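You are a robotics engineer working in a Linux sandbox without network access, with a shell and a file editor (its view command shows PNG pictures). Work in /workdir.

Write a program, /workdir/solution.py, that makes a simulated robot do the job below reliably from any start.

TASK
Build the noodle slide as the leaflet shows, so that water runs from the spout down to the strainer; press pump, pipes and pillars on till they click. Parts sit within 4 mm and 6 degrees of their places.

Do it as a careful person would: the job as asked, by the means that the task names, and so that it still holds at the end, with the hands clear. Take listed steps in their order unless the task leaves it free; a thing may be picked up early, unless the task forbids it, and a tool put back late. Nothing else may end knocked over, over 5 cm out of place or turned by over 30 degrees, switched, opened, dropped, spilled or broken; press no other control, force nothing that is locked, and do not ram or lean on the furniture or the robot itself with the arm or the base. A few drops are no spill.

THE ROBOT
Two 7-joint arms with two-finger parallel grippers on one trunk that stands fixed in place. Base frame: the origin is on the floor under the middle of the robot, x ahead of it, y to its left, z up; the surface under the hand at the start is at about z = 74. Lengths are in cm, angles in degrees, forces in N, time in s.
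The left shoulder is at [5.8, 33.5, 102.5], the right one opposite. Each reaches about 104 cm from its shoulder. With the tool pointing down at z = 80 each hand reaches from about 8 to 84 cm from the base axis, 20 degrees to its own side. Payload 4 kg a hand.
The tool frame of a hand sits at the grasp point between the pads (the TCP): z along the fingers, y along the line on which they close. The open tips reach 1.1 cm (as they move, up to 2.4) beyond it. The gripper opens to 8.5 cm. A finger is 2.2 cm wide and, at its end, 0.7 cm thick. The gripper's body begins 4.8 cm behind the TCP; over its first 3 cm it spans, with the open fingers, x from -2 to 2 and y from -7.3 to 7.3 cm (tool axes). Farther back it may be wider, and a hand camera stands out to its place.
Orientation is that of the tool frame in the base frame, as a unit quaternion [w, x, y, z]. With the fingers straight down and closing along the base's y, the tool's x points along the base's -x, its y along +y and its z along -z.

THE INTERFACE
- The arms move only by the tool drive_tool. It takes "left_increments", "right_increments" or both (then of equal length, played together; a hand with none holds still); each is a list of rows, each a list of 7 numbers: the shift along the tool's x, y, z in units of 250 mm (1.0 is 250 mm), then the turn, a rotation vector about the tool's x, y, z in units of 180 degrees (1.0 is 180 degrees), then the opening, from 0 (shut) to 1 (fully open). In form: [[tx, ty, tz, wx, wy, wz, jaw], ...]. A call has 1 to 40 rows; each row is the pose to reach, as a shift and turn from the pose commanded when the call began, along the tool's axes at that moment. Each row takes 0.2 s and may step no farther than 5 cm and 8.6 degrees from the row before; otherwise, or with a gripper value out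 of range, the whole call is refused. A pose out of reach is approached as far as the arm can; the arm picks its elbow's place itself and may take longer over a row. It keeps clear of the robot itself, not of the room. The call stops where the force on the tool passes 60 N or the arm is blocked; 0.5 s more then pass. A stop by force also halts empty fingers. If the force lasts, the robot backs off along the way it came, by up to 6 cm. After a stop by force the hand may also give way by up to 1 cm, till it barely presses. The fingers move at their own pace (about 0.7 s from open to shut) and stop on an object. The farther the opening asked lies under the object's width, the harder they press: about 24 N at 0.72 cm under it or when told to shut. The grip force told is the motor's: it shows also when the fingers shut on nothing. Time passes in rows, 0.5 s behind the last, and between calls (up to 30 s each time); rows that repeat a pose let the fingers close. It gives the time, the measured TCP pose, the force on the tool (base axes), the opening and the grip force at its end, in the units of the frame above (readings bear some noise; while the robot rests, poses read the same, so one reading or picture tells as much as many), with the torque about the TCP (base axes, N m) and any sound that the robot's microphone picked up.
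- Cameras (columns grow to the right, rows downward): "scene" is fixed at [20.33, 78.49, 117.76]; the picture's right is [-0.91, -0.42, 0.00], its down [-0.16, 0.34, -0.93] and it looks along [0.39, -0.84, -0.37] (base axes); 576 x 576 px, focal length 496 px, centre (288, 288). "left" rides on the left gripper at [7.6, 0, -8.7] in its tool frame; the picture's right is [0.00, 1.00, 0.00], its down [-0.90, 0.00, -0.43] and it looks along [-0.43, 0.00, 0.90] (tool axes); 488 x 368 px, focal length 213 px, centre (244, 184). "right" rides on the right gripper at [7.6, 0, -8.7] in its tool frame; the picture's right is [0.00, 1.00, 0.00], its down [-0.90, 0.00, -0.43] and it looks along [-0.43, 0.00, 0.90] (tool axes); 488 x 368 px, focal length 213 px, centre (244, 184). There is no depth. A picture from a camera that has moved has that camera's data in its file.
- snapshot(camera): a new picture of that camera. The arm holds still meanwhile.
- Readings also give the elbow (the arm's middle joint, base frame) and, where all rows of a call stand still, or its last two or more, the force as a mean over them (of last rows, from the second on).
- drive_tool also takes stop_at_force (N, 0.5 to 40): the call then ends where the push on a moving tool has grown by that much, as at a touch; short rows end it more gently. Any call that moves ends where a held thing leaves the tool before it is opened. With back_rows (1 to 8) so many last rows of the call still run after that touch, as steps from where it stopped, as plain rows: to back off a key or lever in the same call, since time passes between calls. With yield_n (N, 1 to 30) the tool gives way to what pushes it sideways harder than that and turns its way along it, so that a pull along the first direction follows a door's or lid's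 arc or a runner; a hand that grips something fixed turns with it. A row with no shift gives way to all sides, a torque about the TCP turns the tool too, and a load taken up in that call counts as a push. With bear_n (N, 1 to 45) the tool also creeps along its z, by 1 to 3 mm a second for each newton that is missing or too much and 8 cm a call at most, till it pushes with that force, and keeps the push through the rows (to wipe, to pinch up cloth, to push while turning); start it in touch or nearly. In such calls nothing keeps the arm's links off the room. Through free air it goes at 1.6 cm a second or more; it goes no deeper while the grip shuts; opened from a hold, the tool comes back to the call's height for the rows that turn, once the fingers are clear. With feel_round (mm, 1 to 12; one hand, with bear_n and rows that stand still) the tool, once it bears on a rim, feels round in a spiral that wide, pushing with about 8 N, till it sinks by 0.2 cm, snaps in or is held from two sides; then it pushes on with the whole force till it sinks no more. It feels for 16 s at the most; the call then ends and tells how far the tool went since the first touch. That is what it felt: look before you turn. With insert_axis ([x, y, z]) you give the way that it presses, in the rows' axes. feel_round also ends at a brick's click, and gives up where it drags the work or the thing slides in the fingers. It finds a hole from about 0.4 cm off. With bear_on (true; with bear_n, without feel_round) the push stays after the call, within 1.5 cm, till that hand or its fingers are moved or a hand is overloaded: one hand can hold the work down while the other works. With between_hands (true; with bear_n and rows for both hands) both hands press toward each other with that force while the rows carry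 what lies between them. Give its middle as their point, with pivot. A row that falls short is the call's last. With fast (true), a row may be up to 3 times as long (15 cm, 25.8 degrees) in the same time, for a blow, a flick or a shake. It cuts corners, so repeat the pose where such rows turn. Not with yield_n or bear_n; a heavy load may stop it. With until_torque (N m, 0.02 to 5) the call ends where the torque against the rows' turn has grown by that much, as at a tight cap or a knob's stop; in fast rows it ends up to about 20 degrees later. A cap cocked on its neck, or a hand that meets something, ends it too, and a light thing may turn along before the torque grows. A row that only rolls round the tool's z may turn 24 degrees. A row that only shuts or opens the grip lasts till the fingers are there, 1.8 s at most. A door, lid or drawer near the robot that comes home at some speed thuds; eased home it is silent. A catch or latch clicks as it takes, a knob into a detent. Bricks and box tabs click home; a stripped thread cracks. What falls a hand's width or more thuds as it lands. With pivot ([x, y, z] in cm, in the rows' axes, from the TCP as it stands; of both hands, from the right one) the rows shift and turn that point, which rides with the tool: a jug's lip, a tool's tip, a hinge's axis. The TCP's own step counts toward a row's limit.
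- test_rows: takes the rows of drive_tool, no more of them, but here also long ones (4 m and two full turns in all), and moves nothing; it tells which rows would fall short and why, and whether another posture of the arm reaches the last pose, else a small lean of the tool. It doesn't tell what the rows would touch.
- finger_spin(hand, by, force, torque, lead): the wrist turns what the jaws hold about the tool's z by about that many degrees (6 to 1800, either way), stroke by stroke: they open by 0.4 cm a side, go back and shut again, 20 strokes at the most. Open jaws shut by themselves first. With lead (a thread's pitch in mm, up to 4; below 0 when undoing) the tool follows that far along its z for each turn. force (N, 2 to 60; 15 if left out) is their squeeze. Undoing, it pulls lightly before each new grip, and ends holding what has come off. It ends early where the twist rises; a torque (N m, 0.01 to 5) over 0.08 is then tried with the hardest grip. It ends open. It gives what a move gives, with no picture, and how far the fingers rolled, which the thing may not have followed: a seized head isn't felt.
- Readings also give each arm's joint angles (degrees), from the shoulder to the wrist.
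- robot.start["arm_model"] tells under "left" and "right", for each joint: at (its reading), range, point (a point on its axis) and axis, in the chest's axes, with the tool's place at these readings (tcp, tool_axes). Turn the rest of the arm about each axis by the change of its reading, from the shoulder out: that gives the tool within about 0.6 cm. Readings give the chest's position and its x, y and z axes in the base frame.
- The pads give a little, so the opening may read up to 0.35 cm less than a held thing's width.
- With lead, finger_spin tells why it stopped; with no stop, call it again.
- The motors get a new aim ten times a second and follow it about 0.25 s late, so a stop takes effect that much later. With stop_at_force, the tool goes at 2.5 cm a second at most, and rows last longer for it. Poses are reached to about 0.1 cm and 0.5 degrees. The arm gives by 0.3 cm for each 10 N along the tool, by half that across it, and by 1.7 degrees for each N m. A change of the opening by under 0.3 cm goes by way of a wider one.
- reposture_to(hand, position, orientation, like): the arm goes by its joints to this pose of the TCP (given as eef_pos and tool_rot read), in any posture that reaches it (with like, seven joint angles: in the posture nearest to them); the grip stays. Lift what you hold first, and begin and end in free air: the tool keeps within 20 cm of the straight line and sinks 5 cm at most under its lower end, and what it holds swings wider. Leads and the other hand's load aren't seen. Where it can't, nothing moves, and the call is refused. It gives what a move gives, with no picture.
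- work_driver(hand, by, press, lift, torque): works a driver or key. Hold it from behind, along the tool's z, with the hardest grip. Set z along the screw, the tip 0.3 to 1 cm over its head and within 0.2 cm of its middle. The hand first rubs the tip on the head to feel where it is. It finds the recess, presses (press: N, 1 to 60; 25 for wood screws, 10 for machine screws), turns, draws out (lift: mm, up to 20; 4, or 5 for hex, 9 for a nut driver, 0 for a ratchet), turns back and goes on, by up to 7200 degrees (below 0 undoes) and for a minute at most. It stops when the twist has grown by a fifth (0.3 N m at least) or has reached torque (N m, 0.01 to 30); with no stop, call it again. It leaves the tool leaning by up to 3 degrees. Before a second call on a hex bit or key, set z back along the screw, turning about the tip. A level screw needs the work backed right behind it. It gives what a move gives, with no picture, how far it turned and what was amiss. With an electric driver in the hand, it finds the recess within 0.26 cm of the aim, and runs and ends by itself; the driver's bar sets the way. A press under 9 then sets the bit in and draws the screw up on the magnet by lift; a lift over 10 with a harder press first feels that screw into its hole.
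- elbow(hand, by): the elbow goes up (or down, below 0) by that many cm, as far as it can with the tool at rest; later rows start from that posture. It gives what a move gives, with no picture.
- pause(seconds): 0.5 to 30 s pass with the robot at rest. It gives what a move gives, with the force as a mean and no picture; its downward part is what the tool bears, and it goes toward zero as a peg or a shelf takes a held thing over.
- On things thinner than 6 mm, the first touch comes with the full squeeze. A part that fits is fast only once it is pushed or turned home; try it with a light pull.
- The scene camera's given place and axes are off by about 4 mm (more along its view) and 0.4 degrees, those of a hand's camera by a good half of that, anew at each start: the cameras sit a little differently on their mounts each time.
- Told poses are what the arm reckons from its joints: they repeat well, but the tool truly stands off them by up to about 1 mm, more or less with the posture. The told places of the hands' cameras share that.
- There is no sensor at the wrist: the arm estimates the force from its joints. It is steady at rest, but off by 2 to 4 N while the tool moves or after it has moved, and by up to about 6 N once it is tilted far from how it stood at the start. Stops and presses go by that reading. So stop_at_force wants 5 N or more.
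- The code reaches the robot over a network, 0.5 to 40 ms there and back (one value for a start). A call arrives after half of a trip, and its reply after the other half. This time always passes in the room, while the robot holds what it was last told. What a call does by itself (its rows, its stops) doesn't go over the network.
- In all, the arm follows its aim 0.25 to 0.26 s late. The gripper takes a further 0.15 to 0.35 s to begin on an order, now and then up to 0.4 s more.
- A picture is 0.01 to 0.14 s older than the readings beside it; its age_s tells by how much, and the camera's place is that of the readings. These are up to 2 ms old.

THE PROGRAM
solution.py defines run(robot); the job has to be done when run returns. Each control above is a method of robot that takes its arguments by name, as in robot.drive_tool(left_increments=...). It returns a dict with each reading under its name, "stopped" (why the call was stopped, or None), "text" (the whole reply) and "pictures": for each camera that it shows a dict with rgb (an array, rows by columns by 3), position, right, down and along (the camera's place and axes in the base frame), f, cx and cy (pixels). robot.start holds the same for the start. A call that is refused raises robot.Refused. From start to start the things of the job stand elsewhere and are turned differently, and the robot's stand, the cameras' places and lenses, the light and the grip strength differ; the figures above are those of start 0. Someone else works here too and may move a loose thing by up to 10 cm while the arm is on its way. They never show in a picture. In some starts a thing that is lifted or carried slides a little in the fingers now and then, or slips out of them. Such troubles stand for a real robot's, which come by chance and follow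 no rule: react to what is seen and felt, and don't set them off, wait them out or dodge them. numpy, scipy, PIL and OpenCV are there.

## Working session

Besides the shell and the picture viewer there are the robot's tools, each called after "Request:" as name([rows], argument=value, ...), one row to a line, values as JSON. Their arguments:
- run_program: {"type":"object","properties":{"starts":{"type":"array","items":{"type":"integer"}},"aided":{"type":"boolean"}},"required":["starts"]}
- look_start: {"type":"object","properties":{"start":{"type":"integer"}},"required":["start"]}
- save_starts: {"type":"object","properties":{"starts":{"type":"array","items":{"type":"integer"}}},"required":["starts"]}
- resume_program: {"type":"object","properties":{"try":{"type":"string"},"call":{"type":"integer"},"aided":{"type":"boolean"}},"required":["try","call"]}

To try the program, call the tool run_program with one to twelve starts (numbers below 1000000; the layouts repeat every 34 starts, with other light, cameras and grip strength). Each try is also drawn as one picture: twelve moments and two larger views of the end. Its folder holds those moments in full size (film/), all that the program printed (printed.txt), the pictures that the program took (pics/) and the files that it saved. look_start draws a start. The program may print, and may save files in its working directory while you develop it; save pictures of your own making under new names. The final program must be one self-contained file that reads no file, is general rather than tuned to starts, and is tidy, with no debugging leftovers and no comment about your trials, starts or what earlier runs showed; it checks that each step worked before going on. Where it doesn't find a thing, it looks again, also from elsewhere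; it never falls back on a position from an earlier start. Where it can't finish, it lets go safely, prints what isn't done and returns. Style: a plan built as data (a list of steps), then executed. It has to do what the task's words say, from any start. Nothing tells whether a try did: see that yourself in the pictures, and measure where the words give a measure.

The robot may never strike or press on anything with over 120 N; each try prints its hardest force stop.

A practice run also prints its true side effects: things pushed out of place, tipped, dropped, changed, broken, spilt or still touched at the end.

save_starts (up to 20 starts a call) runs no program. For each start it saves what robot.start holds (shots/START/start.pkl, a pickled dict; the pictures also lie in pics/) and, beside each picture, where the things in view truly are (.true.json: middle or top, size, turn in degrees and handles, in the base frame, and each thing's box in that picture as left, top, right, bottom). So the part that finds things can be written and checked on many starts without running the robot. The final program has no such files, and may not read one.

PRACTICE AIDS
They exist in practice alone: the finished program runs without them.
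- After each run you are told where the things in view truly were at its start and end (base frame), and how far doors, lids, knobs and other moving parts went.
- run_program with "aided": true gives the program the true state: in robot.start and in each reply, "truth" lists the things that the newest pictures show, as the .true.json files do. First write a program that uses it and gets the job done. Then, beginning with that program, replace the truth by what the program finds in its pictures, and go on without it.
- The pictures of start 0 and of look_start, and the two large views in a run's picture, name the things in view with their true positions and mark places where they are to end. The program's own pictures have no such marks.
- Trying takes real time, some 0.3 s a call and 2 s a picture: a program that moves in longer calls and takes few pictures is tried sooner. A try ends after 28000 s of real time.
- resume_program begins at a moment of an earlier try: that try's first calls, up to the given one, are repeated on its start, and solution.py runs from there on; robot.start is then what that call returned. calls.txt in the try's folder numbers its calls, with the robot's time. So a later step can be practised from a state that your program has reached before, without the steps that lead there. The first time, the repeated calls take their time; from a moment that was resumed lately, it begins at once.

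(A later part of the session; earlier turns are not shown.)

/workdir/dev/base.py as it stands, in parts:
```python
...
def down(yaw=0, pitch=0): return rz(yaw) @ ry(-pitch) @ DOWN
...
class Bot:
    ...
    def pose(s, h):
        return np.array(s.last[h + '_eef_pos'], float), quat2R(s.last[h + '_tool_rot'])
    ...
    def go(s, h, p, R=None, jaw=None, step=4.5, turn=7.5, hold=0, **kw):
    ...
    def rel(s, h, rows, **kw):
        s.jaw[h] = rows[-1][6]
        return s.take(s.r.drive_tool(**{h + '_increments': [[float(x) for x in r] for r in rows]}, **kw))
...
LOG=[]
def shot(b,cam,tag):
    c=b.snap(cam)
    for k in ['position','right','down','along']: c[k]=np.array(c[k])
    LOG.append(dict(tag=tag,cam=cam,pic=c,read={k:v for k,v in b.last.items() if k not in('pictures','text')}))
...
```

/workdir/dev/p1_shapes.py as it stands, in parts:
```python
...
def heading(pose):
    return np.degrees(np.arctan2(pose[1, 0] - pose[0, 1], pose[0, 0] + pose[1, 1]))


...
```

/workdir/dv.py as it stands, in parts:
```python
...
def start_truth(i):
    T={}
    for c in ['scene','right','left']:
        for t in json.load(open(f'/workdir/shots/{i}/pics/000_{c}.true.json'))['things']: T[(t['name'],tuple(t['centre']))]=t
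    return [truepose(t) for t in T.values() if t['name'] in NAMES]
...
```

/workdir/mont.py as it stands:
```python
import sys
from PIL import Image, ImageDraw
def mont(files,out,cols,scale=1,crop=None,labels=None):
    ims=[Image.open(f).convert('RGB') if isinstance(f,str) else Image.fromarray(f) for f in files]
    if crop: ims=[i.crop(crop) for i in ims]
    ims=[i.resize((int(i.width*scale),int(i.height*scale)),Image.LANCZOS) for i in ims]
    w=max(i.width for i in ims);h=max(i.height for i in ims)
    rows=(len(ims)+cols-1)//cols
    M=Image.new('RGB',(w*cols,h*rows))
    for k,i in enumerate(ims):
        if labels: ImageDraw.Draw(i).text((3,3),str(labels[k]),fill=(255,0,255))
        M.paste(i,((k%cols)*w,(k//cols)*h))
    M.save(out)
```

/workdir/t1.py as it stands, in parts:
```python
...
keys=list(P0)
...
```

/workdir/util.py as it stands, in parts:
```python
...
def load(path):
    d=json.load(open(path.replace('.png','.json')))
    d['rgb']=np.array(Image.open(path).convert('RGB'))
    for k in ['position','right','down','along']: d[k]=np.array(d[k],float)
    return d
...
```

View /workdir/start0/pics/000_scene.png

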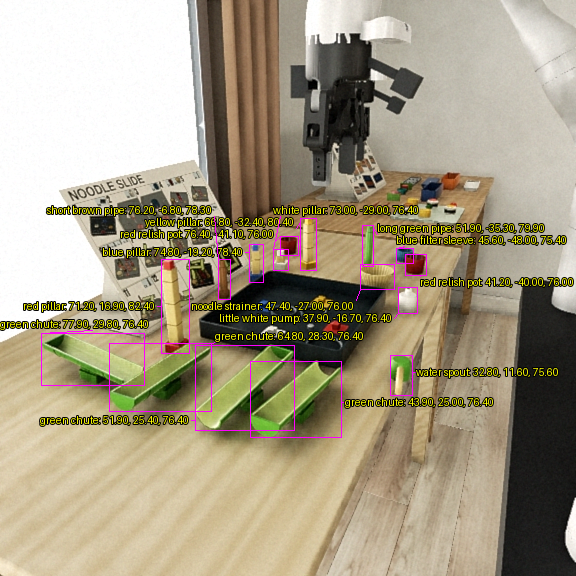

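```bash
cd /workdir; cat dev/e2.py; cat dev/e3.py; cat t3.py; cat t4.py; ls runs/003_start0 runs/003_start0/pics | head -80; python -c "
from dv import *
for k,T in start_truth(0): print(k,T[:3,3].round(2),round(heading(T),1))
print(pickle.load(open('mount0.pkl','rb')))
"
```

```text
LOG=[]
def shot(b,cam,tag):
    c=b.snap(cam)
    LOG.append(dict(tag=tag,cam=cam,pic=c,read={k:v for k,v in b.last.items() if k not in('pictures','text')}))
def camlook(along, rightv):
    along=np.array(along,float);along/=np.linalg.norm(along); r=np.array(rightv,float); d=np.cross(along,r)
    C=np.stack([r,d,along],1)
    Ct=np.array([[0,1,0],[-0.903,0,-0.43],[-0.43,0,0.903]]).T
    return Rot.from_matrix(C@Ct.T).as_matrix()
def run(robot):
    b = Bot(robot)
    T={t['name']:t for t in robot.start['truth'][::-1]}
    b.go('left', [45, 35, 110], down())
    c0=np.array([56,-2.6,74.5])
    for yaw in (0,-60,60,120):
        R=down(yaw,-20)
        al=R@np.array([-0.43,0,0.903])
        cam=c0+rz(yaw)@np.array([2,0,0])-al*24
        b.go('right',cam-R@CAM,R); b.go('right',cam-R@CAM,R); shot(b,'right','tray')
    b.go('right',[53,-2,95],down(0))
    for p in ([52,3,80],[48,-1,79],[55,-4,79]):
        b.go('right',p,down(0)); shot(b,'right','trayclose')
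    b.go('right',[50,-10,102],down(0))
    RL=camlook([0,-1,0],[-1,0,0])
    S=np.array([50,-10,102.])
    def lookfrom(pt,d):
        b.go('left',np.array(pt)+[0,d,0]-RL@CAM,RL)
    b.go('left',[50,25,108],RL)
    lookfrom(S+[0,0,9],26)
    for yaw,jaw in ((0,1),(90,1),(90,0.4),(90,0)):
        b.go('right',S,down(yaw),jaw=jaw,hold=5); shot(b,'left','grip'); shot(b,'right','self')
    b.go('right',S,down(0),jaw=1)
    for name,zg,yaw in (('little white pump',76.8,0),('white pillar',76.6,11),('long green pipe',83,0),('blue filter sleeve',76.3,0),('noodle strainer',77,0),('red relish pot',77,0),('blue pillar',80,27)):
        t=T[name]; p=np.array([*t['centre'][:2],zg])
        lookfrom(S+[0,0,-2],24)
        b.go('right',[p[0],p[1],100],down(yaw),jaw=1 if t['size'][0]>4 else 0.6)
        b.go('right',p+[0,0,5],down(yaw));shot(b,'right',name+' pre')
        b.go('right',p,down(yaw));shot(b,'right',name+' at')
        rep=b.go('right',p,down(yaw),jaw=0,hold=6); print(name,rep['right_grip_width'],rep['right_grip_force'])
        b.go('right',[p[0],p[1],100],down(yaw))
        b.go('right',S,down(0)); shot(b,'right',name+' held')
        b.go('right',S,down(90)); 
        lookfrom(S+[0,0,(74+t['centre'][2])/2-zg],15); shot(b,'left',name+' side')
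        lookfrom(S,24)
        Rt=rx(65)@down(90); 
        b.go('right',S,Rt); foot=S+Rt[:,2]*(zg-74)
        lookfrom(foot,14); shot(b,'left',name+' under')
        lookfrom(S,26)
        b.go('right',S,down(0))
        b.go('right',[p[0],p[1],100],down(yaw))
        b.go('right',p+[0,0,1],down(yaw));b.go('right',p+[0,0,.05],down(yaw))
        b.go('right',p+[0,0,.05],down(yaw),jaw=1 if t['size'][0]>4 else 0.6,hold=5)
        b.go('right',[p[0],p[1],100],down(yaw))
    pickle.dump(LOG,open('log.pkl','wb'))
def run(robot):
    b = Bot(robot)
    RL=camlook([0,1,0],[1,0,0])
    S=np.array([50,12,112.])
    def lookfrom(pt,d):
        b.go('right',np.array(pt)-[0,d,0]-RL@CAM,RL)
    b.go('right',[50,-25,112],down(-90))
    b.go('right',[50,-25,112],RL)
    for name,xy,zg,yaw,zc in (('chute',(43.9,25),77.6,-95,76.4),('spout',(33.2,9.3),76.3,100,75.6)):
        p=np.array([*xy,zg])
        lookfrom(S+[0,0,-2],26)
        b.go('left',[p[0],p[1],100],down(yaw),jaw=0.8)
        b.go('left',p+[0,0,14],down(yaw));shot(b,'left',name+' pre')
        b.go('left',p+[0,0,5],down(yaw));shot(b,'left',name+' pre')
        b.go('left',p,down(yaw));shot(b,'left',name+' at')
        rep=b.go('left',p,down(yaw),jaw=0,hold=6); print(name,rep['left_grip_width'],rep['left_grip_force'])
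        b.go('left',[p[0],p[1],100],down(yaw))
        b.go('left',S,down(-90)); shot(b,'left',name+' held')
        lookfrom(S+[0,0,zc-zg],22); shot(b,'right',name+' end')
        b.go('left',S,down(-180)); 
        lookfrom(S+[0,0,zc-zg],16); shot(b,'right',name+' side')
        lookfrom(S+[0,0,0],24)
        Rt=rx(-70)@down(-180); 
        b.go('left',S,Rt); foot=S+Rt[:,2]*(zg-74)
        lookfrom(foot,14); shot(b,'right',name+' under')
        lookfrom(S,26)
        b.go('left',S,down(-180))
        b.go('left',S,down(-270)); lookfrom(S+[0,0,zc-zg],22); shot(b,'right',name+' end2')
        lookfrom(S,26)
        b.go('left',[p[0],p[1],100],down(yaw))
        b.go('left',p+[0,0,1],down(yaw));b.go('left',p+[0,0,.05],down(yaw))
        b.go('left',p+[0,0,.05],down(yaw),jaw=0.8,hold=5)
        b.go('left',[p[0],p[1],100],down(yaw))
    pickle.dump(LOG,open('log.pkl','wb'))
from dv import *
from t1 import L4,L6
from scipy.optimize import least_squares
from scipy.spatial import cKDTree
mount=pickle.load(open('mount0.pkl','rb'))
def shape_fit(build,P0,items,sig=0.3):
    """items: (log, holder, in-tool pose)"""
    keys=list(P0);p=np.array([P0[k] for k in keys],float);pics=[mkpic(l,mount) for l,_,_ in items];n=len(items)
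    B=lambda p: build(**dict(zip(keys,p)))
    x=np.zeros(6+3*n)
    def views(x): return [inverse(pc.pose)@shift(*x[6+3*i:9+3*i])@tool_of(l['read'],h)@G@twist(x[:6]) for i,(pc,(l,h,G)) in enumerate(zip(pics,items))]
    for reach in (5,4,3,2.5,2,2,1.5,1.5):
        cat=lambda p: np.concatenate([q[0] for q in B(p)]).reshape(-1,3)
        m=Mesh(*B(p));base=cat(p);D=np.stack([(cat(p+e*1e-3)-base)*1e3 for e in np.eye(len(p))],-1)
        tree=cKDTree(base);M=[];E=m.ends;Da=D[tree.query(E[:,0])[1]];Db=D[tree.query(E[:,1])[1]]
        for pc,v,(l,h,G) in zip(pics,views(x),items):
            oth=[] if l['cam']==h else [(Mesh(*[block(a,b,DARK) for a,b in hand_boxes(l['read'][h+'_grip_width'])]),inverse(pc.pose)@tool_of(l['read'],h))]
            pts,nn,f,s=edge_matches(pc,m,v,reach,oth)
            d=E[:,1]-E[:,0];t=np.clip(np.einsum('ned,ed->ne',pts[:,None]-E[:,0],d)/(d*d).sum(1),0,1)
            e=np.linalg.norm(pts[:,None]-E[:,0]-t[...,None]*d,axis=2).argmin(1);t=t[np.arange(len(e)),e][:,None,None]
            M.append((pts,nn,f,s,Da[e]*(1-t)+Db[e]*t))
        k=len(x)
        def res(z):
            r=[(np.sum(pc.pixels(apply(v,pts+J@z[k:]))*nn,1)-f)*np.sqrt(s) for pc,v,(pts,nn,f,s,J) in zip(pics,views(z[:k]),M)]
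            return np.concatenate(r+[z[k:]/sig,z[:6]*.5]+[z[6+3*i:9+3*i]*(5 if it[0]['cam']!=it[1] else 300) for i,it in enumerate(items)])
        o=least_squares(res,np.r_[x,np.zeros(len(p))],loss='soft_l1',f_scale=reach*.2);x=o.x[:k];p=p+o.x[k:]
    print({k:float(round(v,2)) for k,v in zip(keys,p)},x.round(2),np.median(np.abs(o.fun)).round(2))
    m=Mesh(*B(p))
    return [overlay(pc,[(m,pc.pose@v)],4,True,free=False) for pc,v in zip(pics,views(x))]
def G(zg,yaw=0): return inverse(shift(z=zg-74)@turn(z=yaw)@turn(y=180))
def its(k,zg): return [(L4[k+j],'right',G(zg)) for j in (2,3,4)]
def tile(ims,out,h=420):
    ims=[cv2.resize(i,None,fx=h/max(i.shape[:2]),fy=h/max(i.shape[:2]),interpolation=cv2.INTER_AREA) for i in ims];mont(ims,out,5)
ims=[]
ims+=shape_fit(lambda R,h,c,r,H:[lathe([(0,0),(R,0),(R,h-.2),(c,h),(r,h),(r,H),(.42,H),(.42,h),(0,h)],WHITE)],dict(R=1.8,h=3.5,c=1.6,r=.65,H=4.8),its(15,76.8))[:2]
ims+=shape_fit(lambda R,h,s,t,r,H:[square([(0,0),(R,0),(R,h),(s,h),(s,t),(r,t),(r,H),(0,H)],WHITE)],dict(R=1.6,h=1.8,s=1,t=3.5,r=.65,H=4.8),its(20,76.6))[:2]
ims+=shape_fit(lambda R,h,g,s,t,r,H:[lathe([(0,0),(R,0),(R,h),(s,g),(s,t),(r,t),(r,H),(.42,H),(.42,t),(0,t)],WHITE)],dict(R=1.35,h=1.65,g=2.1,s=.9,t=10.5,r=.65,H=11.8),its(25,83))[:2]
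ims+=shape_fit(lambda R,r,H:[lathe([(r,0),(R,0),(R,H),(r,H),(r,0)],WHITE)],dict(R=2.15,r=1.9,H=2.8),its(30,76.3))[:2]
ims+=shape_fit(lambda r,h,R,H,q:[lathe([(0,0),(r,0),(r,h),(R,H),(q,H),(r-.2,h),(0,h)],WHITE,32)],dict(r=2.8,h=.8,R=3.87,H=4,q=3.67),its(35,77))[:2]
ims+=shape_fit(lambda r,h,R,H,q:[lathe([(0,0),(r,0),(r,h),(R,H),(q,H),(r-.2,h),(0,h)],WHITE,32)],dict(r=2.2,h=.8,R=2.5,H=4,q=2.3),its(40,77))[:2]
def spout(R,h,c,H,z,e,lo,r):
    def tube(a,b):
        way=np.subtract(b,a);return moved(shift(*a)@turn(y=np.degrees(np.arctan2(way[0],way[2]))),lathe([(r,0),(r,np.linalg.norm(way))],TAN,12))
    B=[(1.6,0,z),(e-.8,0,z),(e-.24,0,z-.24),(e,0,z-.8),(e,0,lo)]
    return [lathe([(0,0),(R,0),(R,h),(c,H),(0,H)],GREEN)]+[tube(a,b) for a,b in zip(B,B[1:])]
ims+=shape_fit(spout,dict(R=1.6,h=2.8,c=1.3,H=3.2,z=2.3,e=5.8,lo=.6,r=.45),[(L6[j],'left',G(76.3)) for j in (11,13,14,12,15)])[:3]
tile(ims,'v/a.png')
def chute(a,b,z,sl,c,R,r,bx,by,bz):
    slope=shift(z=z)@turn(y=sl)@turn(y=90)
    t=lathe([(0,a-c),(R,a-c),(R,b),(r,b),(r,a),(0,a)],[GREEN,GREEN,GREEN,LIME,GREEN],12,180,-90)
    rims=[block((0,s,a),(0.001,s+R-r,b),GREEN) for s in (-R,r)]+[block((0,-R,a-c),(0.001,R,a),GREEN)]
    return [moved(slope,q) for q in [t]+rims]+[block((-bx,-by,0),(bx,by,bz),GREEN)]
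ims=shape_fit(chute,dict(a=-9,b=8.9,z=4.15,sl=4,c=.3,R=2.2,r=1.95,bx=2,by=1.4,bz=1.5),[(L6[j],'left',G(77.6)) for j in (3,4,5,6,7)],1)
tile(ims,'v/b.png',420);mont([cv2.resize(i,None,fx=.6,fy=.6,interpolation=cv2.INTER_AREA) for i in ims],'v/b.png',3)
from dv import *
import util
out=[]
for i in range(20):
    s=pickle.load(open(f'shots/{i}/start.pkl','rb'));tr=start_truth(i)
    pics={h:Picture(s['pictures'][h],tool_of(s,h),s[h+'_grip_width'],np.zeros(6)) for h in ('left','right')}
    big=Mesh(*[(apply(T,MESH[k].corners),MESH[k].colours) for k,T in tr])
    for h,pc in pics.items():
        x,sup=fit(big,[pc],lambda x:[inverse(pc.told@twist(x))],[.25]*3+[.3]*3,(3,2,1.5));pc.mount=x
    # basin: brute force
    best=[]
    g=np.stack(np.meshgrid(np.arange(46,70,.5),np.arange(-18,12,.5)),-1).reshape(-1,2)
    for yaw in range(-14,15,2):
        sc=0
        for pc in pics.values():
            r,gr,b=np.moveaxis(cv2.GaussianBlur(pc.rgb,(0,0),2),2,0)
            for nm,im in (('red',r-np.maximum(gr,b)),('yellow',np.minimum(r,gr)-b-40),('blue',b-r)):
                P=np.c_[g+apply(turn(z=yaw),[*POSTS[nm],0])[:2],np.full(len(g),74.5)];u=pc.pixels(apply(inverse(pc.pose),P))
                sc=sc+np.clip(pc.sample(im,u),-20,90)*pc.shows(u)
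        best.append((sc.max(),*g[sc.argmax()],yaw))
    _,x0,y0,a0=max(best);T=shift(x0,y0,74)@turn(z=a0)
    x,sup=fit(MARKS,list(pics.values()),lambda x:[inverse(pc.pose)@T@shift(x[0],x[1])@turn(z=x[2]) for pc in pics.values()],[1,1,3]);T=T@shift(x[0],x[1])@turn(z=x[2])
    print(i,T[:2,3].round(1),round(heading(T),1),round(sup,2),[p.mount.round(2) for p in pics.values()][0])
    for h,pc in pics.items():
        lab,who=render_labels(pc,[(MESH[k],P) for k,P in tr]+[(BASIN,T)])
        out.append(dict(i=i,h=h,rgb=pc.rgb.astype(np.uint8),lab=lab,who=who,free=pc.free,pose=pc.pose,basin=T,kinds=[k for k,_ in tr]+['basin'],mount=pc.mount))
pickle.dump(out,open('lab_start.pkl','wb'))
runs/003_start0:
calls.txt
film
film.png
pics
printed.txt
solution.py

runs/003_start0/pics:
000_left.json
000_left.png
000_right.json
000_right.png
000_scene.json
000_scene.png
005_right.json
005_right.png
007_right.json
007_right.png
009_right.json
009_right.png
011_right.json
011_right.png
014_right.json
014_right.png
016_right.json
016_right.png
018_right.json
018_right.png
020_right.json
020_right.png
023_right.json
023_right.png
025_right.json
025_right.png
027_right.json
027_right.png
029_right.json
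029_right.png
032_right.json
032_right.png
034_right.json
034_right.png
036_right.json
036_right.png
chute [43.88 24.8  74.  ] -95.0
chute [51.92 25.6  74.  ] 83.0
chute [64.8 28.1 74. ] -90.0
chute [77.7  29.82 74.  ] 175.0
sleeve [ 45.6 -48.   74. ] 57.0
spout [33.2   9.31 74.  ] 100.0
strainer [ 47.4 -27.   74. ] 156.0
pot [ 76.4 -41.1  74. ] 156.0
pot [ 41.2 -40.   74. ] -26.0
red [71.2 16.9 74. ] -177.0
yellow [ 66.8 -32.4  74. ] 148.0
blue [ 74.8 -19.2  74. ] 27.0
white [ 73. -29.  74.] 11.0
pump [ 37.9 -16.7  74. ] 70.0
green [ 51.9 -35.3  74. ] -97.0
brown [76.2 -6.8 74. ] -81.0
{'left': array([-0.10726556, -0.15240829,  0.35237559,  0.144867  , -0.09754217,
        0.31506173]), 'right': array([-0.02496646,  0.08214699,  0.16021694, -0.13934737, -0.51538022,
        0.15491808])}
```

```bash
cd /workdir; python -c "
from mont import *
import cv2,numpy as np
ims=[np.array(Image.open(f'runs/003_start0/pics/{k}_right.png').convert('RGB'))[::-1,::-1].copy() for k in ('023','025','027','029')]
mont(ims,'v/a.png',2,1.6,labels=[23,25,27,29])
"
```

```text
(no output)
```

View /workdir/v/a.png

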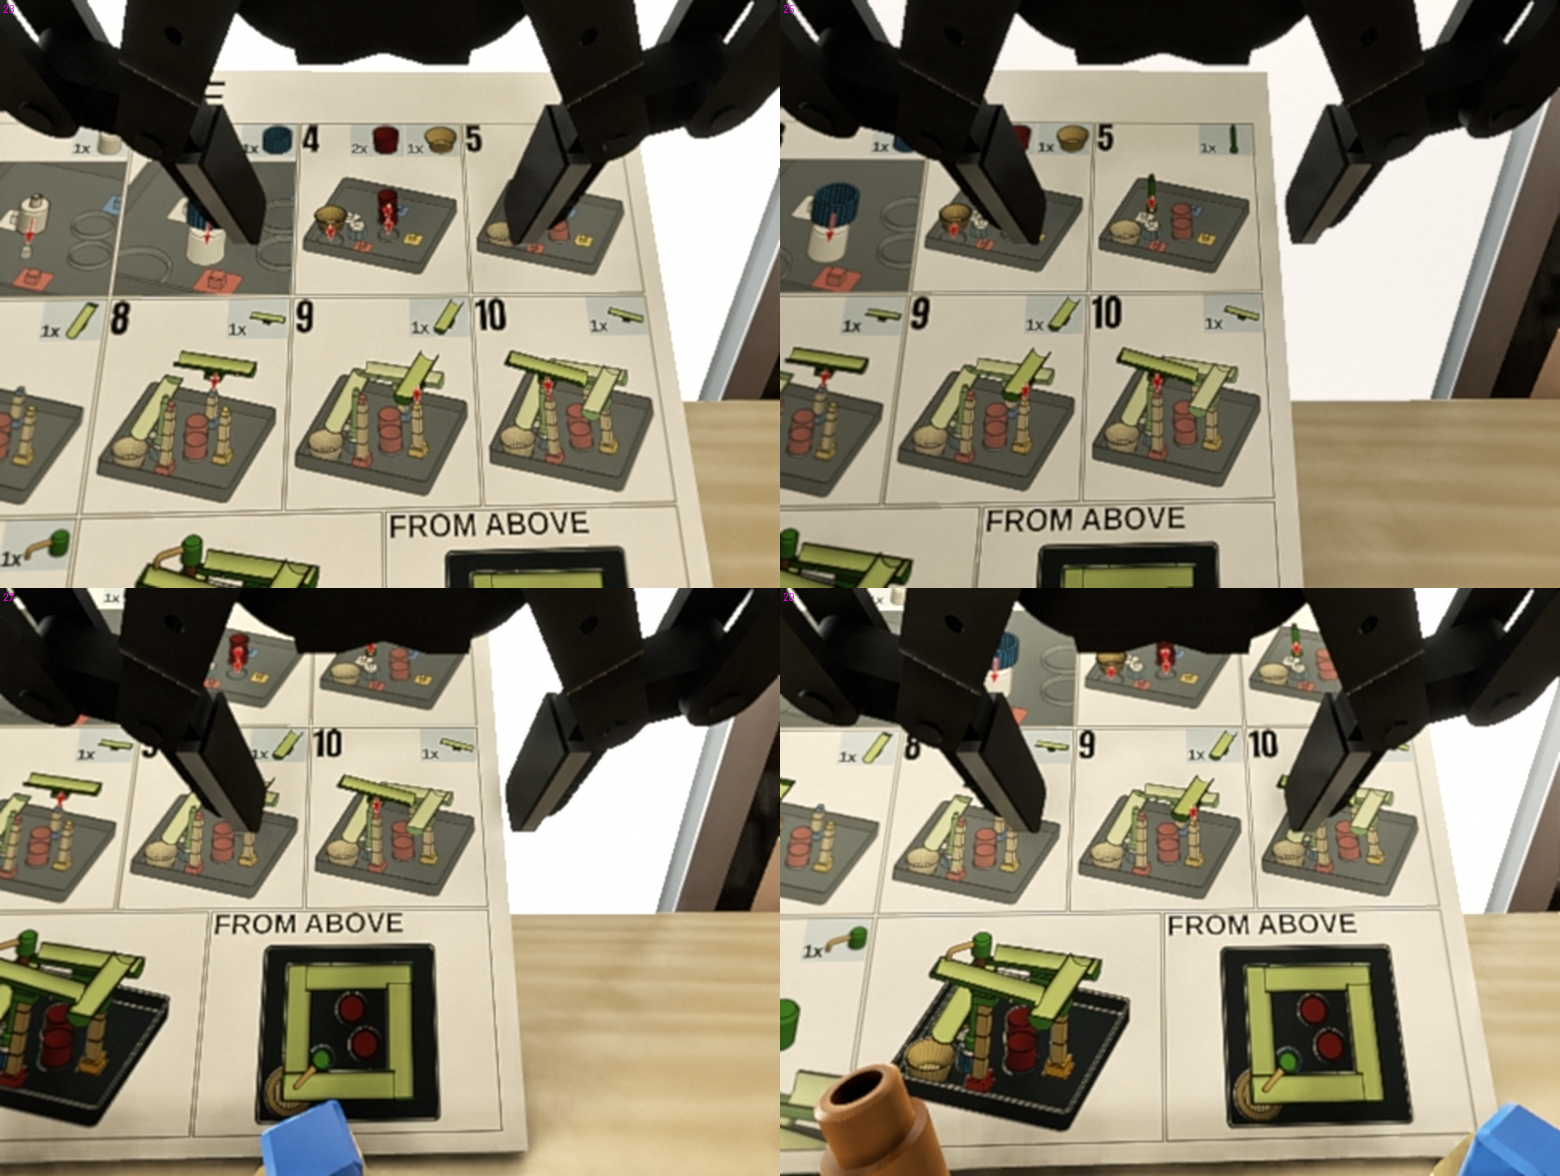

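```bash
cd /workdir; cat > t6.py <<'E'
from mont import *
import cv2,numpy as np,json
out=[]
for k,box in (('027',(150,210,290,345)),('029',(265,210,405,345))):
    im=np.array(Image.open(f'runs/003_start0/pics/{k}_right.png').convert('RGB'))[::-1,::-1].copy()
    g=cv2.resize(im,None,fx=4,fy=4,interpolation=cv2.INTER_CUBIC)
    x0,y0,x1,y1=[4*b for b in box];c=g[y0:y1,x0:x1];gray=c.astype(float).mean(2)
    m=(gray<110).astype(np.uint8);m=cv2.morphologyEx(m,cv2.MORPH_OPEN,np.ones((7,7)))
    cs,_=cv2.findContours(m,cv2.RETR_EXTERNAL,cv2.CHAIN_APPROX_NONE);P=max(cs,key=cv2.contourArea)[:,0].astype(float)
    lo,hi=P.min(0),P.max(0);U=(P-lo)/(hi-lo)
    def line(sel):
        v=cv2.fitLine(P[sel].astype(np.float32),cv2.DIST_HUBER,0,.01,.01).ravel();return np.cross([v[2],v[3],1],[v[2]+v[0],v[3]+v[1],1])
    mid=lambda a:(a>.15)&(a<.7)
    L=line(mid(U[:,1])&(U[:,0]<.2));R=line(mid(U[:,1])&(U[:,0]>.8));T=line(mid(U[:,0])&(U[:,1]<.2));B=line((U[:,0]>.6)&(U[:,0]<.92)&(U[:,1]>.8))
    C=np.array([np.cross(a,b) for a,b in((L,T),(R,T),(R,B),(L,B))]);C=C[:,:2]/C[:,2:]
    s=25
    H=cv2.getPerspectiveTransform(C.astype(np.float32),np.float32([(0,0),(29.6,0),(29.6,28),(0,28)])*s+30)
    r=cv2.warpPerspective(c,H,(800,760),flags=cv2.INTER_CUBIC)
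    f=lambda x,y:(int(30+(14.8-y)*s),int(30+(14-x)*s))
    for a in (130,135):
        cv2.line(r,f(-4.5,4.5),f(-4.5+9*np.cos(np.radians(a)),4.5+9*np.sin(np.radians(a))),(0,255,255) if a==135 else (255,0,255),1)
    for p in((-8.5,1.6),(-1.6,-8.5),(8.5,-1.6),(1.6,8.5),(-2.1,-2.55),(3.5,-.37),(-9.1,9.5),(-4.5,4.5)): cv2.circle(r,f(*p),3,(255,255,255),-1)
    out.append(r)
mont(out,'v/a.png',2)
E
python t6.py
```

```text
(no output)
```

View /workdir/v/a.png

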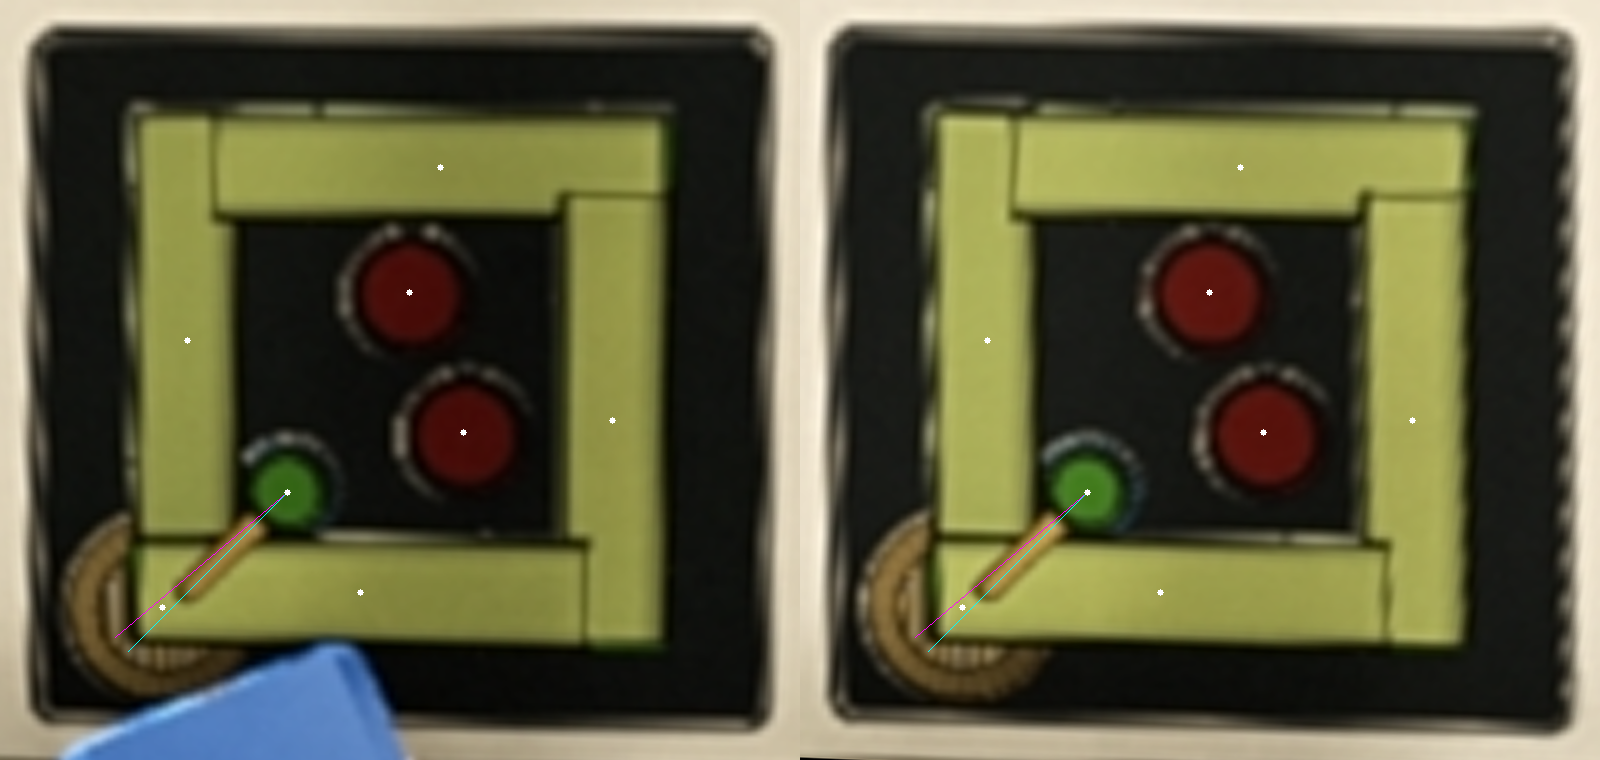

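```bash
cd /workdir; cat t1.py | head -50; cat t2.py; cat runs/006_start0/calls.txt | head -20; python - <<'E'
import pickle
L=pickle.load(open('/workdir/runs/006_start0/log.pkl','rb'))
print(L[0]['read'].keys()); print(L[0]['read'].get('truth'))
print({k:v for k,v in L[0]['pic'].items() if k!='rgb'})
E
```

```text
from dv import *
from scipy.optimize import least_squares
L4=pickle.load(open('runs/004_start0/log.pkl','rb'));L5=pickle.load(open('runs/005_start0/log.pkl','rb'));L6=pickle.load(open('runs/006_start0/log.pkl','rb'))
mount={'left':np.zeros(6),'right':np.zeros(6)}
LL=[L4[i] for i in (0,1,2,3,4,5,6,8)]+[L5[i] for i in (26,27,28,29)]+[L6[11]]
pics=[mkpic(l,mount) for l in LL]
P0=dict(rx=-8.9,ry=2.0,yx=-2.0,yy=-8.1,bx=8.2,by=-1.1,wx=1.1,wy=8.9,px=-4.6,py=5.2,sx=-9.7,sy=10.3,ax=-2.6,ay=-2.0,cx=3.3,cy=0.2,
 fl=0.4,pl=1.8,ph=0.0,peg=0.65,pz=1.3,pr=.65,Ro=3.3,Ri=3.0,ro=2.7,ri=2.4,rh=.6,W=15,w=14.6,H=3.6)
keys=list(P0)
def tray(p):
    p=dict(zip(keys,p));f=p['fl'];pcs=[]
    for k,c in zip('rybw',(RED,YELLOW,BLUE,WHITE)):
        pcs.append(moved(shift(p[k+'x'],p[k+'y'],f),square([(p['pl'],0),(p['peg'],0),(p['peg'],p['pz']),(0,p['pz'])],c)))
    pcs.append(moved(shift(p['px'],p['py'],f),lathe([(p['pr'],0),(p['pr'],p['pz']),(0,p['pz'])],WHITE,16)))
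    for k,a,b in (('s','Ro','Ri'),('a','ro','ri'),('c','ro','ri')):
        pcs.append(moved(shift(p[k+'x'],p[k+'y'],f),lathe([(p[a],0),(p[a],p['rh']),(p[b],p['rh']),(p[b],0)],DARK,32)))
    pcs.append(square([(p['W'],0),(p['W'],p['H']),(p['w'],p['H']),(p['w'],f)],DARK))
    return pcs
if __name__=='__main__':
  p=np.array([P0[k] for k in keys],float);x=np.zeros(15)
  def views(x): 
    T=shift(56.5+x[12],-3.1+x[13],74)@turn(z=x[14])
    return [inverse(pc.told@twist(x[:6] if l['cam']=='left' else x[6:12]))@T for pc,l in zip(pics,LL)]
  for reach in (8,6,5,4,3,2,2,1.5):
    m=Mesh(*tray(p));base=np.concatenate([q[0] for q in tray(p)]).reshape(-1,3)
    D=np.stack([(np.concatenate([q[0] for q in tray(p+e*1e-3)]).reshape(-1,3)-base)*1e3 for e in np.eye(len(p))],-1)
    from scipy.spatial import cKDTree
    tree=cKDTree(base);M=[]
    E=m.ends;Da=D[tree.query(E[:,0])[1]];Db=D[tree.query(E[:,1])[1]]
    for pc,v in zip(pics,views(x)):
        pts,n,f,s=edge_matches(pc,m,v,reach)
        d=E[:,1]-E[:,0];t=np.clip(np.einsum('ned,ed->ne',pts[:,None]-E[:,0],d)/(d*d).sum(1),0,1)
        e=np.linalg.norm(pts[:,None]-E[:,0]-t[...,None]*d,axis=2).argmin(1);t=t[np.arange(len(e)),e][:,None,None]
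        s=s*np.where(np.abs(pts[:,:2]).max(1)>14.2,.3,1)
        M.append((pts,n,f,s,Da[e]*(1-t)+Db[e]*t))
    def res(z):
        r=[(np.sum(pc.pixels(apply(v,pts+J@z[15:]))*n,1)-f)*np.sqrt(s) for pc,v,(pts,n,f,s,J) in zip(pics,views(z[:15]),M)]
        return np.concatenate(r+[z[15:]*1.,z[:15]*.3])
    o=least_squares(res,np.r_[x,np.zeros(len(p))],loss='cauchy',f_scale=reach*.3);x=o.x[:15];p=p+o.x[15:]
    print(reach,np.median(np.abs(o.fun)))
  print(x.round(2));print({k:float(round(v,2)) for k,v in zip(keys,p)})
  mount['left'][:]=x[:6];mount['right'][:]=x[6:12];pickle.dump(mount,open('mount0.pkl','wb'))
  pics=[mkpic(l,mount) for l in LL]
  T=shift(56.5+x[12],-3.1+x[13],74)@turn(z=x[14]);m=Mesh(*tray(p))
  mont([overlay(pics[i],[(m,T)],2) for i in (0,4,8,9)],'v/a.png',2)
from dv import *
from t1 import LL
mount=pickle.load(open('mount0.pkl','rb'))
pics=[mkpic(l,mount) for l in LL]
T=shift(56.435,-3.10,74)@turn(z=-.02)
def ortho(pc,z,s=28,R=16):
    a=np.arange(-R,R,1/s);X,Y=np.meshgrid(a,a);P=np.stack([X,Y,X*0+z],-1)
    u=pc.pixels(apply(inverse(pc.pose)@T,P)).astype(np.float32)
    return cv2.remap(pc.rgb,u,None,cv2.INTER_CUBIC),cv2.remap(pc.free,u,None,cv2.INTER_NEAREST)
out=[]
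for z in (0.5,1.1,3.5):
    o=[ortho(p,z) for p in pics[:4]+pics[8:11]]
    im=sum(a*b[...,None] for a,b in o)/np.maximum(sum(b for a,b in o),1)[...,None]
    out.append(np.clip(im,0,255).astype(np.uint8))
mont(out[1:],'v/a.png',2)
# radial profile fits of the bright ring top
from scipy.optimize import minimize
for c0,r0 in (((-9.2,9.6),3.25),((-2.2,-2.3),2.6),((3.4,-.2),2.6)):
    a=np.linspace(0,2*np.pi,120,endpoint=False)
    def f(x):
        s=0
        for pc in pics[:7]+pics[8:11]:
            P=lambda r: pc.pixels(apply(inverse(pc.pose)@T,np.stack([x[0]+r*np.cos(a),x[1]+r*np.sin(a),a*0+x[3]],1)))
            g=lambda r: pc.sample(pc.tones,P(r))[:,0]
            s+=np.sum((g(x[2])-.5*g(x[2]+.35)-.5*g(x[2]-.35))*pc.shows(P(x[2])))
        return -s
    o=minimize(f,[*c0,r0,1.0],method='Nelder-Mead',options=dict(initial_simplex=np.r_[[[*c0,r0,1.0]],np.array([*c0,r0,1.0])+np.eye(4)*.15]));print(o.x.round(2),o.fun)
1 3.1 s drive_tool
2 6.8 s drive_tool
3 9.3 s drive_tool
4 14.2 s drive_tool
5 17.5 s drive_tool
6 18.4 s drive_tool
7 18.5 s snapshot
8 19.6 s drive_tool
9 19.6 s snapshot
10 20.5 s drive_tool
11 20.5 s snapshot
12 22.5 s drive_tool
13 24.1 s drive_tool
14 25.7 s drive_tool
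15 25.7 s snapshot
16 27.2 s drive_tool
17 27.2 s snapshot
18 30.1 s drive_tool
19 31.0 s drive_tool
20 31.1 s snapshot
dict_keys(['stopped', 't', 'left_eef_pos', 'left_tool_rot', 'left_force', 'left_wrist_torque', 'left_grip_width', 'left_grip_force', 'left_joint angles', 'left_elbow', 'right_eef_pos', 'right_tool_rot', 'right_force', 'right_wrist_torque', 'right_grip_width', 'right_grip_force', 'right_joint angles', 'right_elbow', 'chest position', 'chest axes', 'truth', 'arm_model', "right joints allow a turn about the tool's z of", "left joints allow a turn about the tool's z of", 'taken'])
[{'name': 'green chute', 'centre': [43.9, 25.0, 76.4], 'size': [18.3, 4.5, 4.8], 'yaw': -95.0, 'tilt': 0, 'foot_top_z': [74.0, 78.8]}, {'name': 'green chute', 'centre': [51.9, 25.4, 76.4], 'size': [18.3, 4.5, 4.8], 'yaw': 83.0, 'tilt': 0, 'foot_top_z': [74.0, 78.8]}, {'name': 'green chute', 'centre': [64.8, 28.3, 76.4], 'size': [18.3, 4.5, 4.8], 'yaw': -90.0, 'tilt': 0, 'foot_top_z': [74.0, 78.8]}, {'name': 'green chute', 'centre': [77.9, 29.8, 76.4], 'size': [18.3, 4.5, 4.8], 'yaw': 175.0, 'tilt': 0, 'foot_top_z': [74.0, 78.8]}, {'name': 'blue filter sleeve', 'centre': [45.6, -48.0, 75.4], 'size': [4.4, 4.4, 2.8], 'yaw': 57.0, 'tilt': 0, 'foot_top_z': [74.0, 76.8]}, {'name': 'water spout', 'centre': [32.8, 11.6, 75.6], 'size': [7.9, 3.2, 3.2], 'yaw': 100.0, 'tilt': 0, 'foot_top_z': [74.0, 77.2]}, {'name': 'noodle strainer', 'centre': [47.4, -27.0, 76.0], 'size': [7.8, 7.8, 4.0], 'yaw': 156.0, 'tilt': 0, 'foot_top_z': [74.0, 78.0]}, {'name': 'red relish pot', 'centre': [76.4, -41.1, 76.0], 'size': [5.0, 5.0, 4.0], 'yaw': 156.0, 'tilt': 0, 'foot_top_z': [74.0, 78.0]}, {'name': 'red relish pot', 'centre': [41.2, -40.0, 76.0], 'size': [5.0, 5.0, 4.0], 'yaw': -26.0, 'tilt': 0, 'foot_top_z':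 [74.0, 78.0]}, {'name': 'red pillar', 'centre': [71.2, 16.9, 82.4], 'size': [3.2, 3.2, 16.8], 'yaw': -177.0, 'tilt': 0, 'foot_top_z': [74.0, 90.8]}, {'name': 'yellow pillar', 'centre': [66.8, -32.4, 80.4], 'size': [3.2, 3.2, 12.8], 'yaw': 148.0, 'tilt': 0, 'foot_top_z': [74.0, 86.8]}, {'name': 'blue pillar', 'centre': [74.8, -19.2, 78.4], 'size': [3.2, 3.2, 8.8], 'yaw': 27.0, 'tilt': 0, 'foot_top_z': [74.0, 82.8]}, {'name': 'white pillar', 'centre': [73.0, -29.0, 76.4], 'size': [3.2, 3.2, 4.8], 'yaw': 11.0, 'tilt': 0, 'foot_top_z': [74.0, 78.8]}, {'name': 'little white pump', 'centre': [37.9, -16.7, 76.4], 'size': [3.6, 3.6, 4.8], 'yaw': 70.0, 'tilt': 0, 'foot_top_z': [74.0, 78.8]}, {'name': 'long green pipe', 'centre': [51.9, -35.3, 79.9], 'size': [2.7, 2.7, 11.8], 'yaw': -97.0, 'tilt': 0, 'foot_top_z': [74.0, 85.8]}, {'name': 'short brown pipe', 'centre': [76.2, -6.8, 78.3], 'size': [2.7, 2.7, 8.6], 'yaw': -81.0, 'tilt': 0, 'foot_top_z': [74.0, 82.6]}]
{'position': array([ 44.59,  32.49, 100.47]), 'right': array([ 0.9967, -0.0806, -0.003 ]), 'down': array([-0.0716, -0.9018,  0.4263]), 'along': array([-0.037 , -0.4247, -0.9045]), 'f': 212.7, 'cx': 244.0, 'cy': 184.0, 'age_s': 0.05}
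```

```bash
cd /workdir; cat > dev/e4.py <<'E'
B0=np.array([56.435,-3.10,74.0])
def brief(b,h,rep,tag=''):
    ex={k:v for k,v in rep.items() if not k.startswith(('left','right','chest')) and k not in('t','text','pictures','truth','stopped')}
    print(tag,rep[h+'_eef_pos'],'F',rep[h+'_force'],'w',rep[h+'_grip_width'],rep['stopped'] or '',ex or '')
def trace(b,h,depth,fmax=35,step=0.15):
    f0=b.last[h+'_force'][2];p,R=b.pose(h);ax=R.T@np.array([0,0,-1.])
    for k in range(int(depth/step)):
        rep=b.rel(h,[[*(ax*step/25),0,0,0,b.jaw[h]]]);brief(b,h,rep,'  ')
        if rep[h+'_force'][2]-f0>fmax or rep['stopped']: break
def tell(b,h,name):
    shot(b,h,name+' after')
    for t in b.last['truth']:
        if t['name']==name and abs(t['centre'][0]-56)<15 and abs(t['centre'][1]+3)<15: print('   TRUTH',t['name'],t['centre'],t['yaw'],t['tilt'],t['foot_top_z'])
def put(b,h,name,xy,zg,yaw,jaw,to,z,yaw2,depth,fmax,H=100):
    p=np.array([*xy,zg])
    b.go(h,[p[0],p[1],H],down(yaw),jaw=jaw)
    b.go(h,p+[0,0,3],down(yaw));b.go(h,p,down(yaw))
    rep=b.go(h,p,down(yaw),jaw=0,hold=6); print(name,rep[h+'_grip_width'],rep[h+'_grip_force'])
    shot(b,h,name+' grip')
    b.go(h,[p[0],p[1],H],down(yaw))
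    q=B0+[*to,z+zg-74]
    b.go(h,[q[0],q[1],H],down(yaw2))
    b.go(h,q+[0,0,depth+2.5],down(yaw2));shot(b,h,name+' hover')
    b.go(h,q+[0,0,depth],down(yaw2));print('seat z',q)
    trace(b,h,depth+1.5,fmax)
    shot(b,h,name+' seated')
    p,R=b.pose(h)
    b.go(h,p,R,jaw=jaw,hold=4)
    b.go(h,[q[0],q[1],H],down(yaw2));tell(b,h,name)
def run(robot):
    b = Bot(robot)
    b.go('left', [35, 42, 108], down())
    put(b,'right','little white pump',(37.9,-16.7),76.8,0,.65,(-4.5,4.5),.48,0,1.3,35)
    print(b.last['text'])
    put(b,'right','blue filter sleeve',(45.6,-48),76.6,0,.75,(-4.5,4.5),.48,0,3.6,8)
    put(b,'right','red relish pot',(41.2,-40),77.3,0,.75,(-2.1,-2.55),.48,0,0.9,8)
    put(b,'right','noodle strainer',(47.4,-27),77.6,-45,1,(-9.1,9.5),.48,45,0.9,8)
    put(b,'right','long green pipe',(51.9,-35.3),83,0,.45,(-4.5,4.5),3.96,0,1.5,35,106)
    put(b,'right','white pillar',(73,-29),76.6,11,.6,(1.6,8.5),.48,0,1.3,35,100)
    b.go('right', [35, -42, 108], down())
    put(b,'left','green chute',(43.88,24.8),77.6,-95,.8,(1.6,8.5),3.98,-180,1.5,15,102)
    pickle.dump(LOG,open('log.pkl','wb'))
E
cat dev/base.py dev/e4.py > solution.py
```

```text
(no output)
```

Request:
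run_program(starts=[0], aided=true)

```text
start 0: the program ran to its end; ended at 274 s after 225 calls; force stops 0; side effects: none; picture: runs/007_start0/film.png
truly, at the start (base frame, cm): green chute middle [43.9, 25.0, 76.4], turned -95.0 degrees; green chute middle [51.9, 25.4, 76.4], turned 83.0 degrees; green chute middle [64.8, 28.3, 76.4], turned -90.0 degrees; green chute middle [77.9, 29.8, 76.4], turned 175.0 degrees; blue filter sleeve middle [45.6, -48.0, 75.4], turned 57.0 degrees; water spout middle [32.8, 11.6, 75.6], turned 100.0 degrees; noodle strainer middle [47.4, -27.0, 76.0], turned 156.0 degrees; red relish pot middle [76.4, -41.1, 76.0], turned 156.0 degrees; red relish pot middle [41.2, -40.0, 76.0], turned -26.0 degrees; red pillar middle [71.2, 16.9, 82.4], turned -177.0 degrees; yellow pillar middle [66.8, -32.4, 80.4], turned 148.0 degrees; blue pillar middle [74.8, -19.2, 78.4], turned 27.0 degrees; white pillar middle [73.0, -29.0, 76.4], turned 11.0 degrees; little white pump middle [37.9, -16.7, 76.4], turned 70.0 degrees; long green pipe middle [51.9, -35.3, 79.9], turned -97.0 degrees; short brown pipe middle [76.2, -6.8, 78.3], turned -81.0 degrees
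truly, at the end (base frame, cm): green chute middle [58.1, 5.5, 80.4], turned 179.0 degrees; green chute middle [51.9, 25.4, 76.4], turned 83.0 degrees; green chute middle [64.8, 28.3, 76.4], turned -90.0 degrees; green chute middle [77.9, 29.8, 76.4], turned 175.0 degrees; blue filter sleeve middle [51.8, 1.5, 76.0], turned 57.0 degrees; water spout middle [32.8, 11.6, 75.6], turned 100.0 degrees; noodle strainer middle [47.2, 6.5, 76.6], turned -112.0 degrees; red relish pot middle [76.4, -41.1, 76.0], turned 156.0 degrees; red relish pot middle [54.3, -5.6, 76.6], turned -27.0 degrees; red pillar middle [71.2, 16.9, 82.4], turned -177.0 degrees; yellow pillar middle [66.8, -32.4, 80.4], turned 148.0 degrees; blue pillar middle [74.8, -19.2, 78.4], turned 27.0 degrees; white pillar middle [58.0, 5.5, 77.0], turned 0.0 degrees; little white pump middle [42.5, -25.5, 76.4], turned 86.0 degrees; long green pipe middle [51.9, 1.5, 80.5], turned -100.0 degrees; short brown pipe middle [76.2, -6.8, 78.3], turned -81.0 degrees
[0.7, -0.1, 0.7] w 1.75  
   [51.93, 1.38, 86.07] F [0.2, 0.2, 0.4] w 1.75  
   [51.92, 1.39, 85.93] F [0.3, -1.0, -0.2] w 1.75  
   [51.92, 1.38, 85.77] F [1.2, -0.5, -0.7] w 1.75  
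   [51.93, 1.39, 85.65] F [0.3, -0.2, 0.1] w 1.75  
   [51.88, 1.4, 85.47] F [1.0, 0.7, 0.1] w 1.75  
   TRUTH long green pipe [52.0, 1.5, 80.5] -100.0 0 [74.6, 86.4]
white pillar 3.19 24.2
seat z [58.035  5.4   77.08 ]
   [57.94, 5.41, 78.22] F [1.4, -1.0, 3.0] w 3.19  
   [57.96, 5.4, 78.19] F [2.2, -0.5, 5.1] w 3.19  
   [58.0, 5.38, 78.15] F [2.6, -0.8, 6.1] w 3.19  
   [58.06, 5.42, 78.07] F [2.8, 0.4, 6.4] w 3.19  
   [58.11, 5.4, 77.72] F [6.6, 0.3, 1.0] w 3.19  
   [58.12, 5.33, 77.45] F [4.3, 0.5, 1.8] w 3.19  
   [58.14, 5.34, 77.26] F [5.4, -0.2, 2.7] w 3.19  
   [58.11, 5.37, 77.2] F [5.8, -0.3, 2.1] w 3.19  
   [58.11, 5.37, 77.17] F [4.9, -1.4, 4.1] w 3.19  
   [58.11, 5.39, 77.09] F [4.2, -0.5, 5.5] w 3.19  {'heard': 'snap'}
   [58.11, 5.39, 77.09] F [3.3, -1.4, 7.3] w 3.19  
   [58.11, 5.39, 77.09] F [1.7, -2.1, 10.7] w 3.19  
   [58.11, 5.39, 77.09] F [0.8, -2.9, 12.9] w 3.19  
   [58.11, 5.39, 77.09] F [-0.3, -1.4, 13.1] w 3.19  
   [58.11, 5.39, 77.09] F [-1.2, -3.6, 17.6] w 3.19  
   [58.11, 5.39, 77.09] F [-1.5, -3.9, 18.2] w 3.19  
   [58.11, 5.39, 77.09] F [-2.2, -4.8, 21.3] w 3.19  
   [58.11, 5.39, 77.09] F [-2.3, -5.5, 22.9] w 3.19  
SHORT right [np.float64(58.035000000000004), np.float64(5.4), 100] [57.78  5.45 98.43] [29.0, 54.6, -28.5, 34.9, 23.0, 94.0, 135.4]
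   TRUTH white pillar [58.0, 5.5, 77.0] 0.0 0 [74.6, 79.4]
green chute 4.39 23.9
seat z [58.035  5.4   81.58 ]
   [57.98, 5.37, 82.81] F [0.5, -0.7, -0.3] w 4.39  
   [57.98, 5.35, 82.73] F [-1.5, -0.2, 0.1] w 4.39  
   [57.96, 5.37, 82.61] F [-0.5, -1.2, 0.7] w 4.39  
   [58.0, 5.36, 82.38] F [-0.8, -0.4, 1.5] w 4.39  
   [57.98, 5.34, 82.24] F [-1.1, 0.1, 2.0] w 4.39  
   [57.96, 5.38, 82.12] F [-0.6, 0.7, 1.9] w 4.39  
   [57.97, 5.35, 81.98] F [-0.2, 1.4, 1.6] w 4.39  
   [57.97, 5.37, 81.85] F [1.2, -0.9, 1.3] w 4.39  
   [57.98, 5.37, 81.62] F [1.0, -1.2, 2.1] w 4.39  
   [57.98, 5.36, 81.6] F [0.0, -0.6, 4.0] w 4.39  
   [57.98, 5.36, 81.6] F [-0.5, -0.1, 6.2] w 4.39  
   [57.98, 5.37, 81.6] F [-0.3, -0.3, 8.9] w 4.39  
   [57.99, 5.36, 81.6] F [-1.7, 1.0, 11.4] w 4.39  
   [57.99, 5.37, 81.6] F [-2.1, 0.9, 13.6] w 4.39  
   [57.99, 5.36, 81.59] F [-2.4, 1.2, 15.6] w 4.39  
   [58.02, 5.36, 81.58] F [-3.3, 2.0, 18.4] w 4.39  
   TRUTH green chute [58.1, 5.5, 80.4] 179.0 0 [78.0, 82.8]
```

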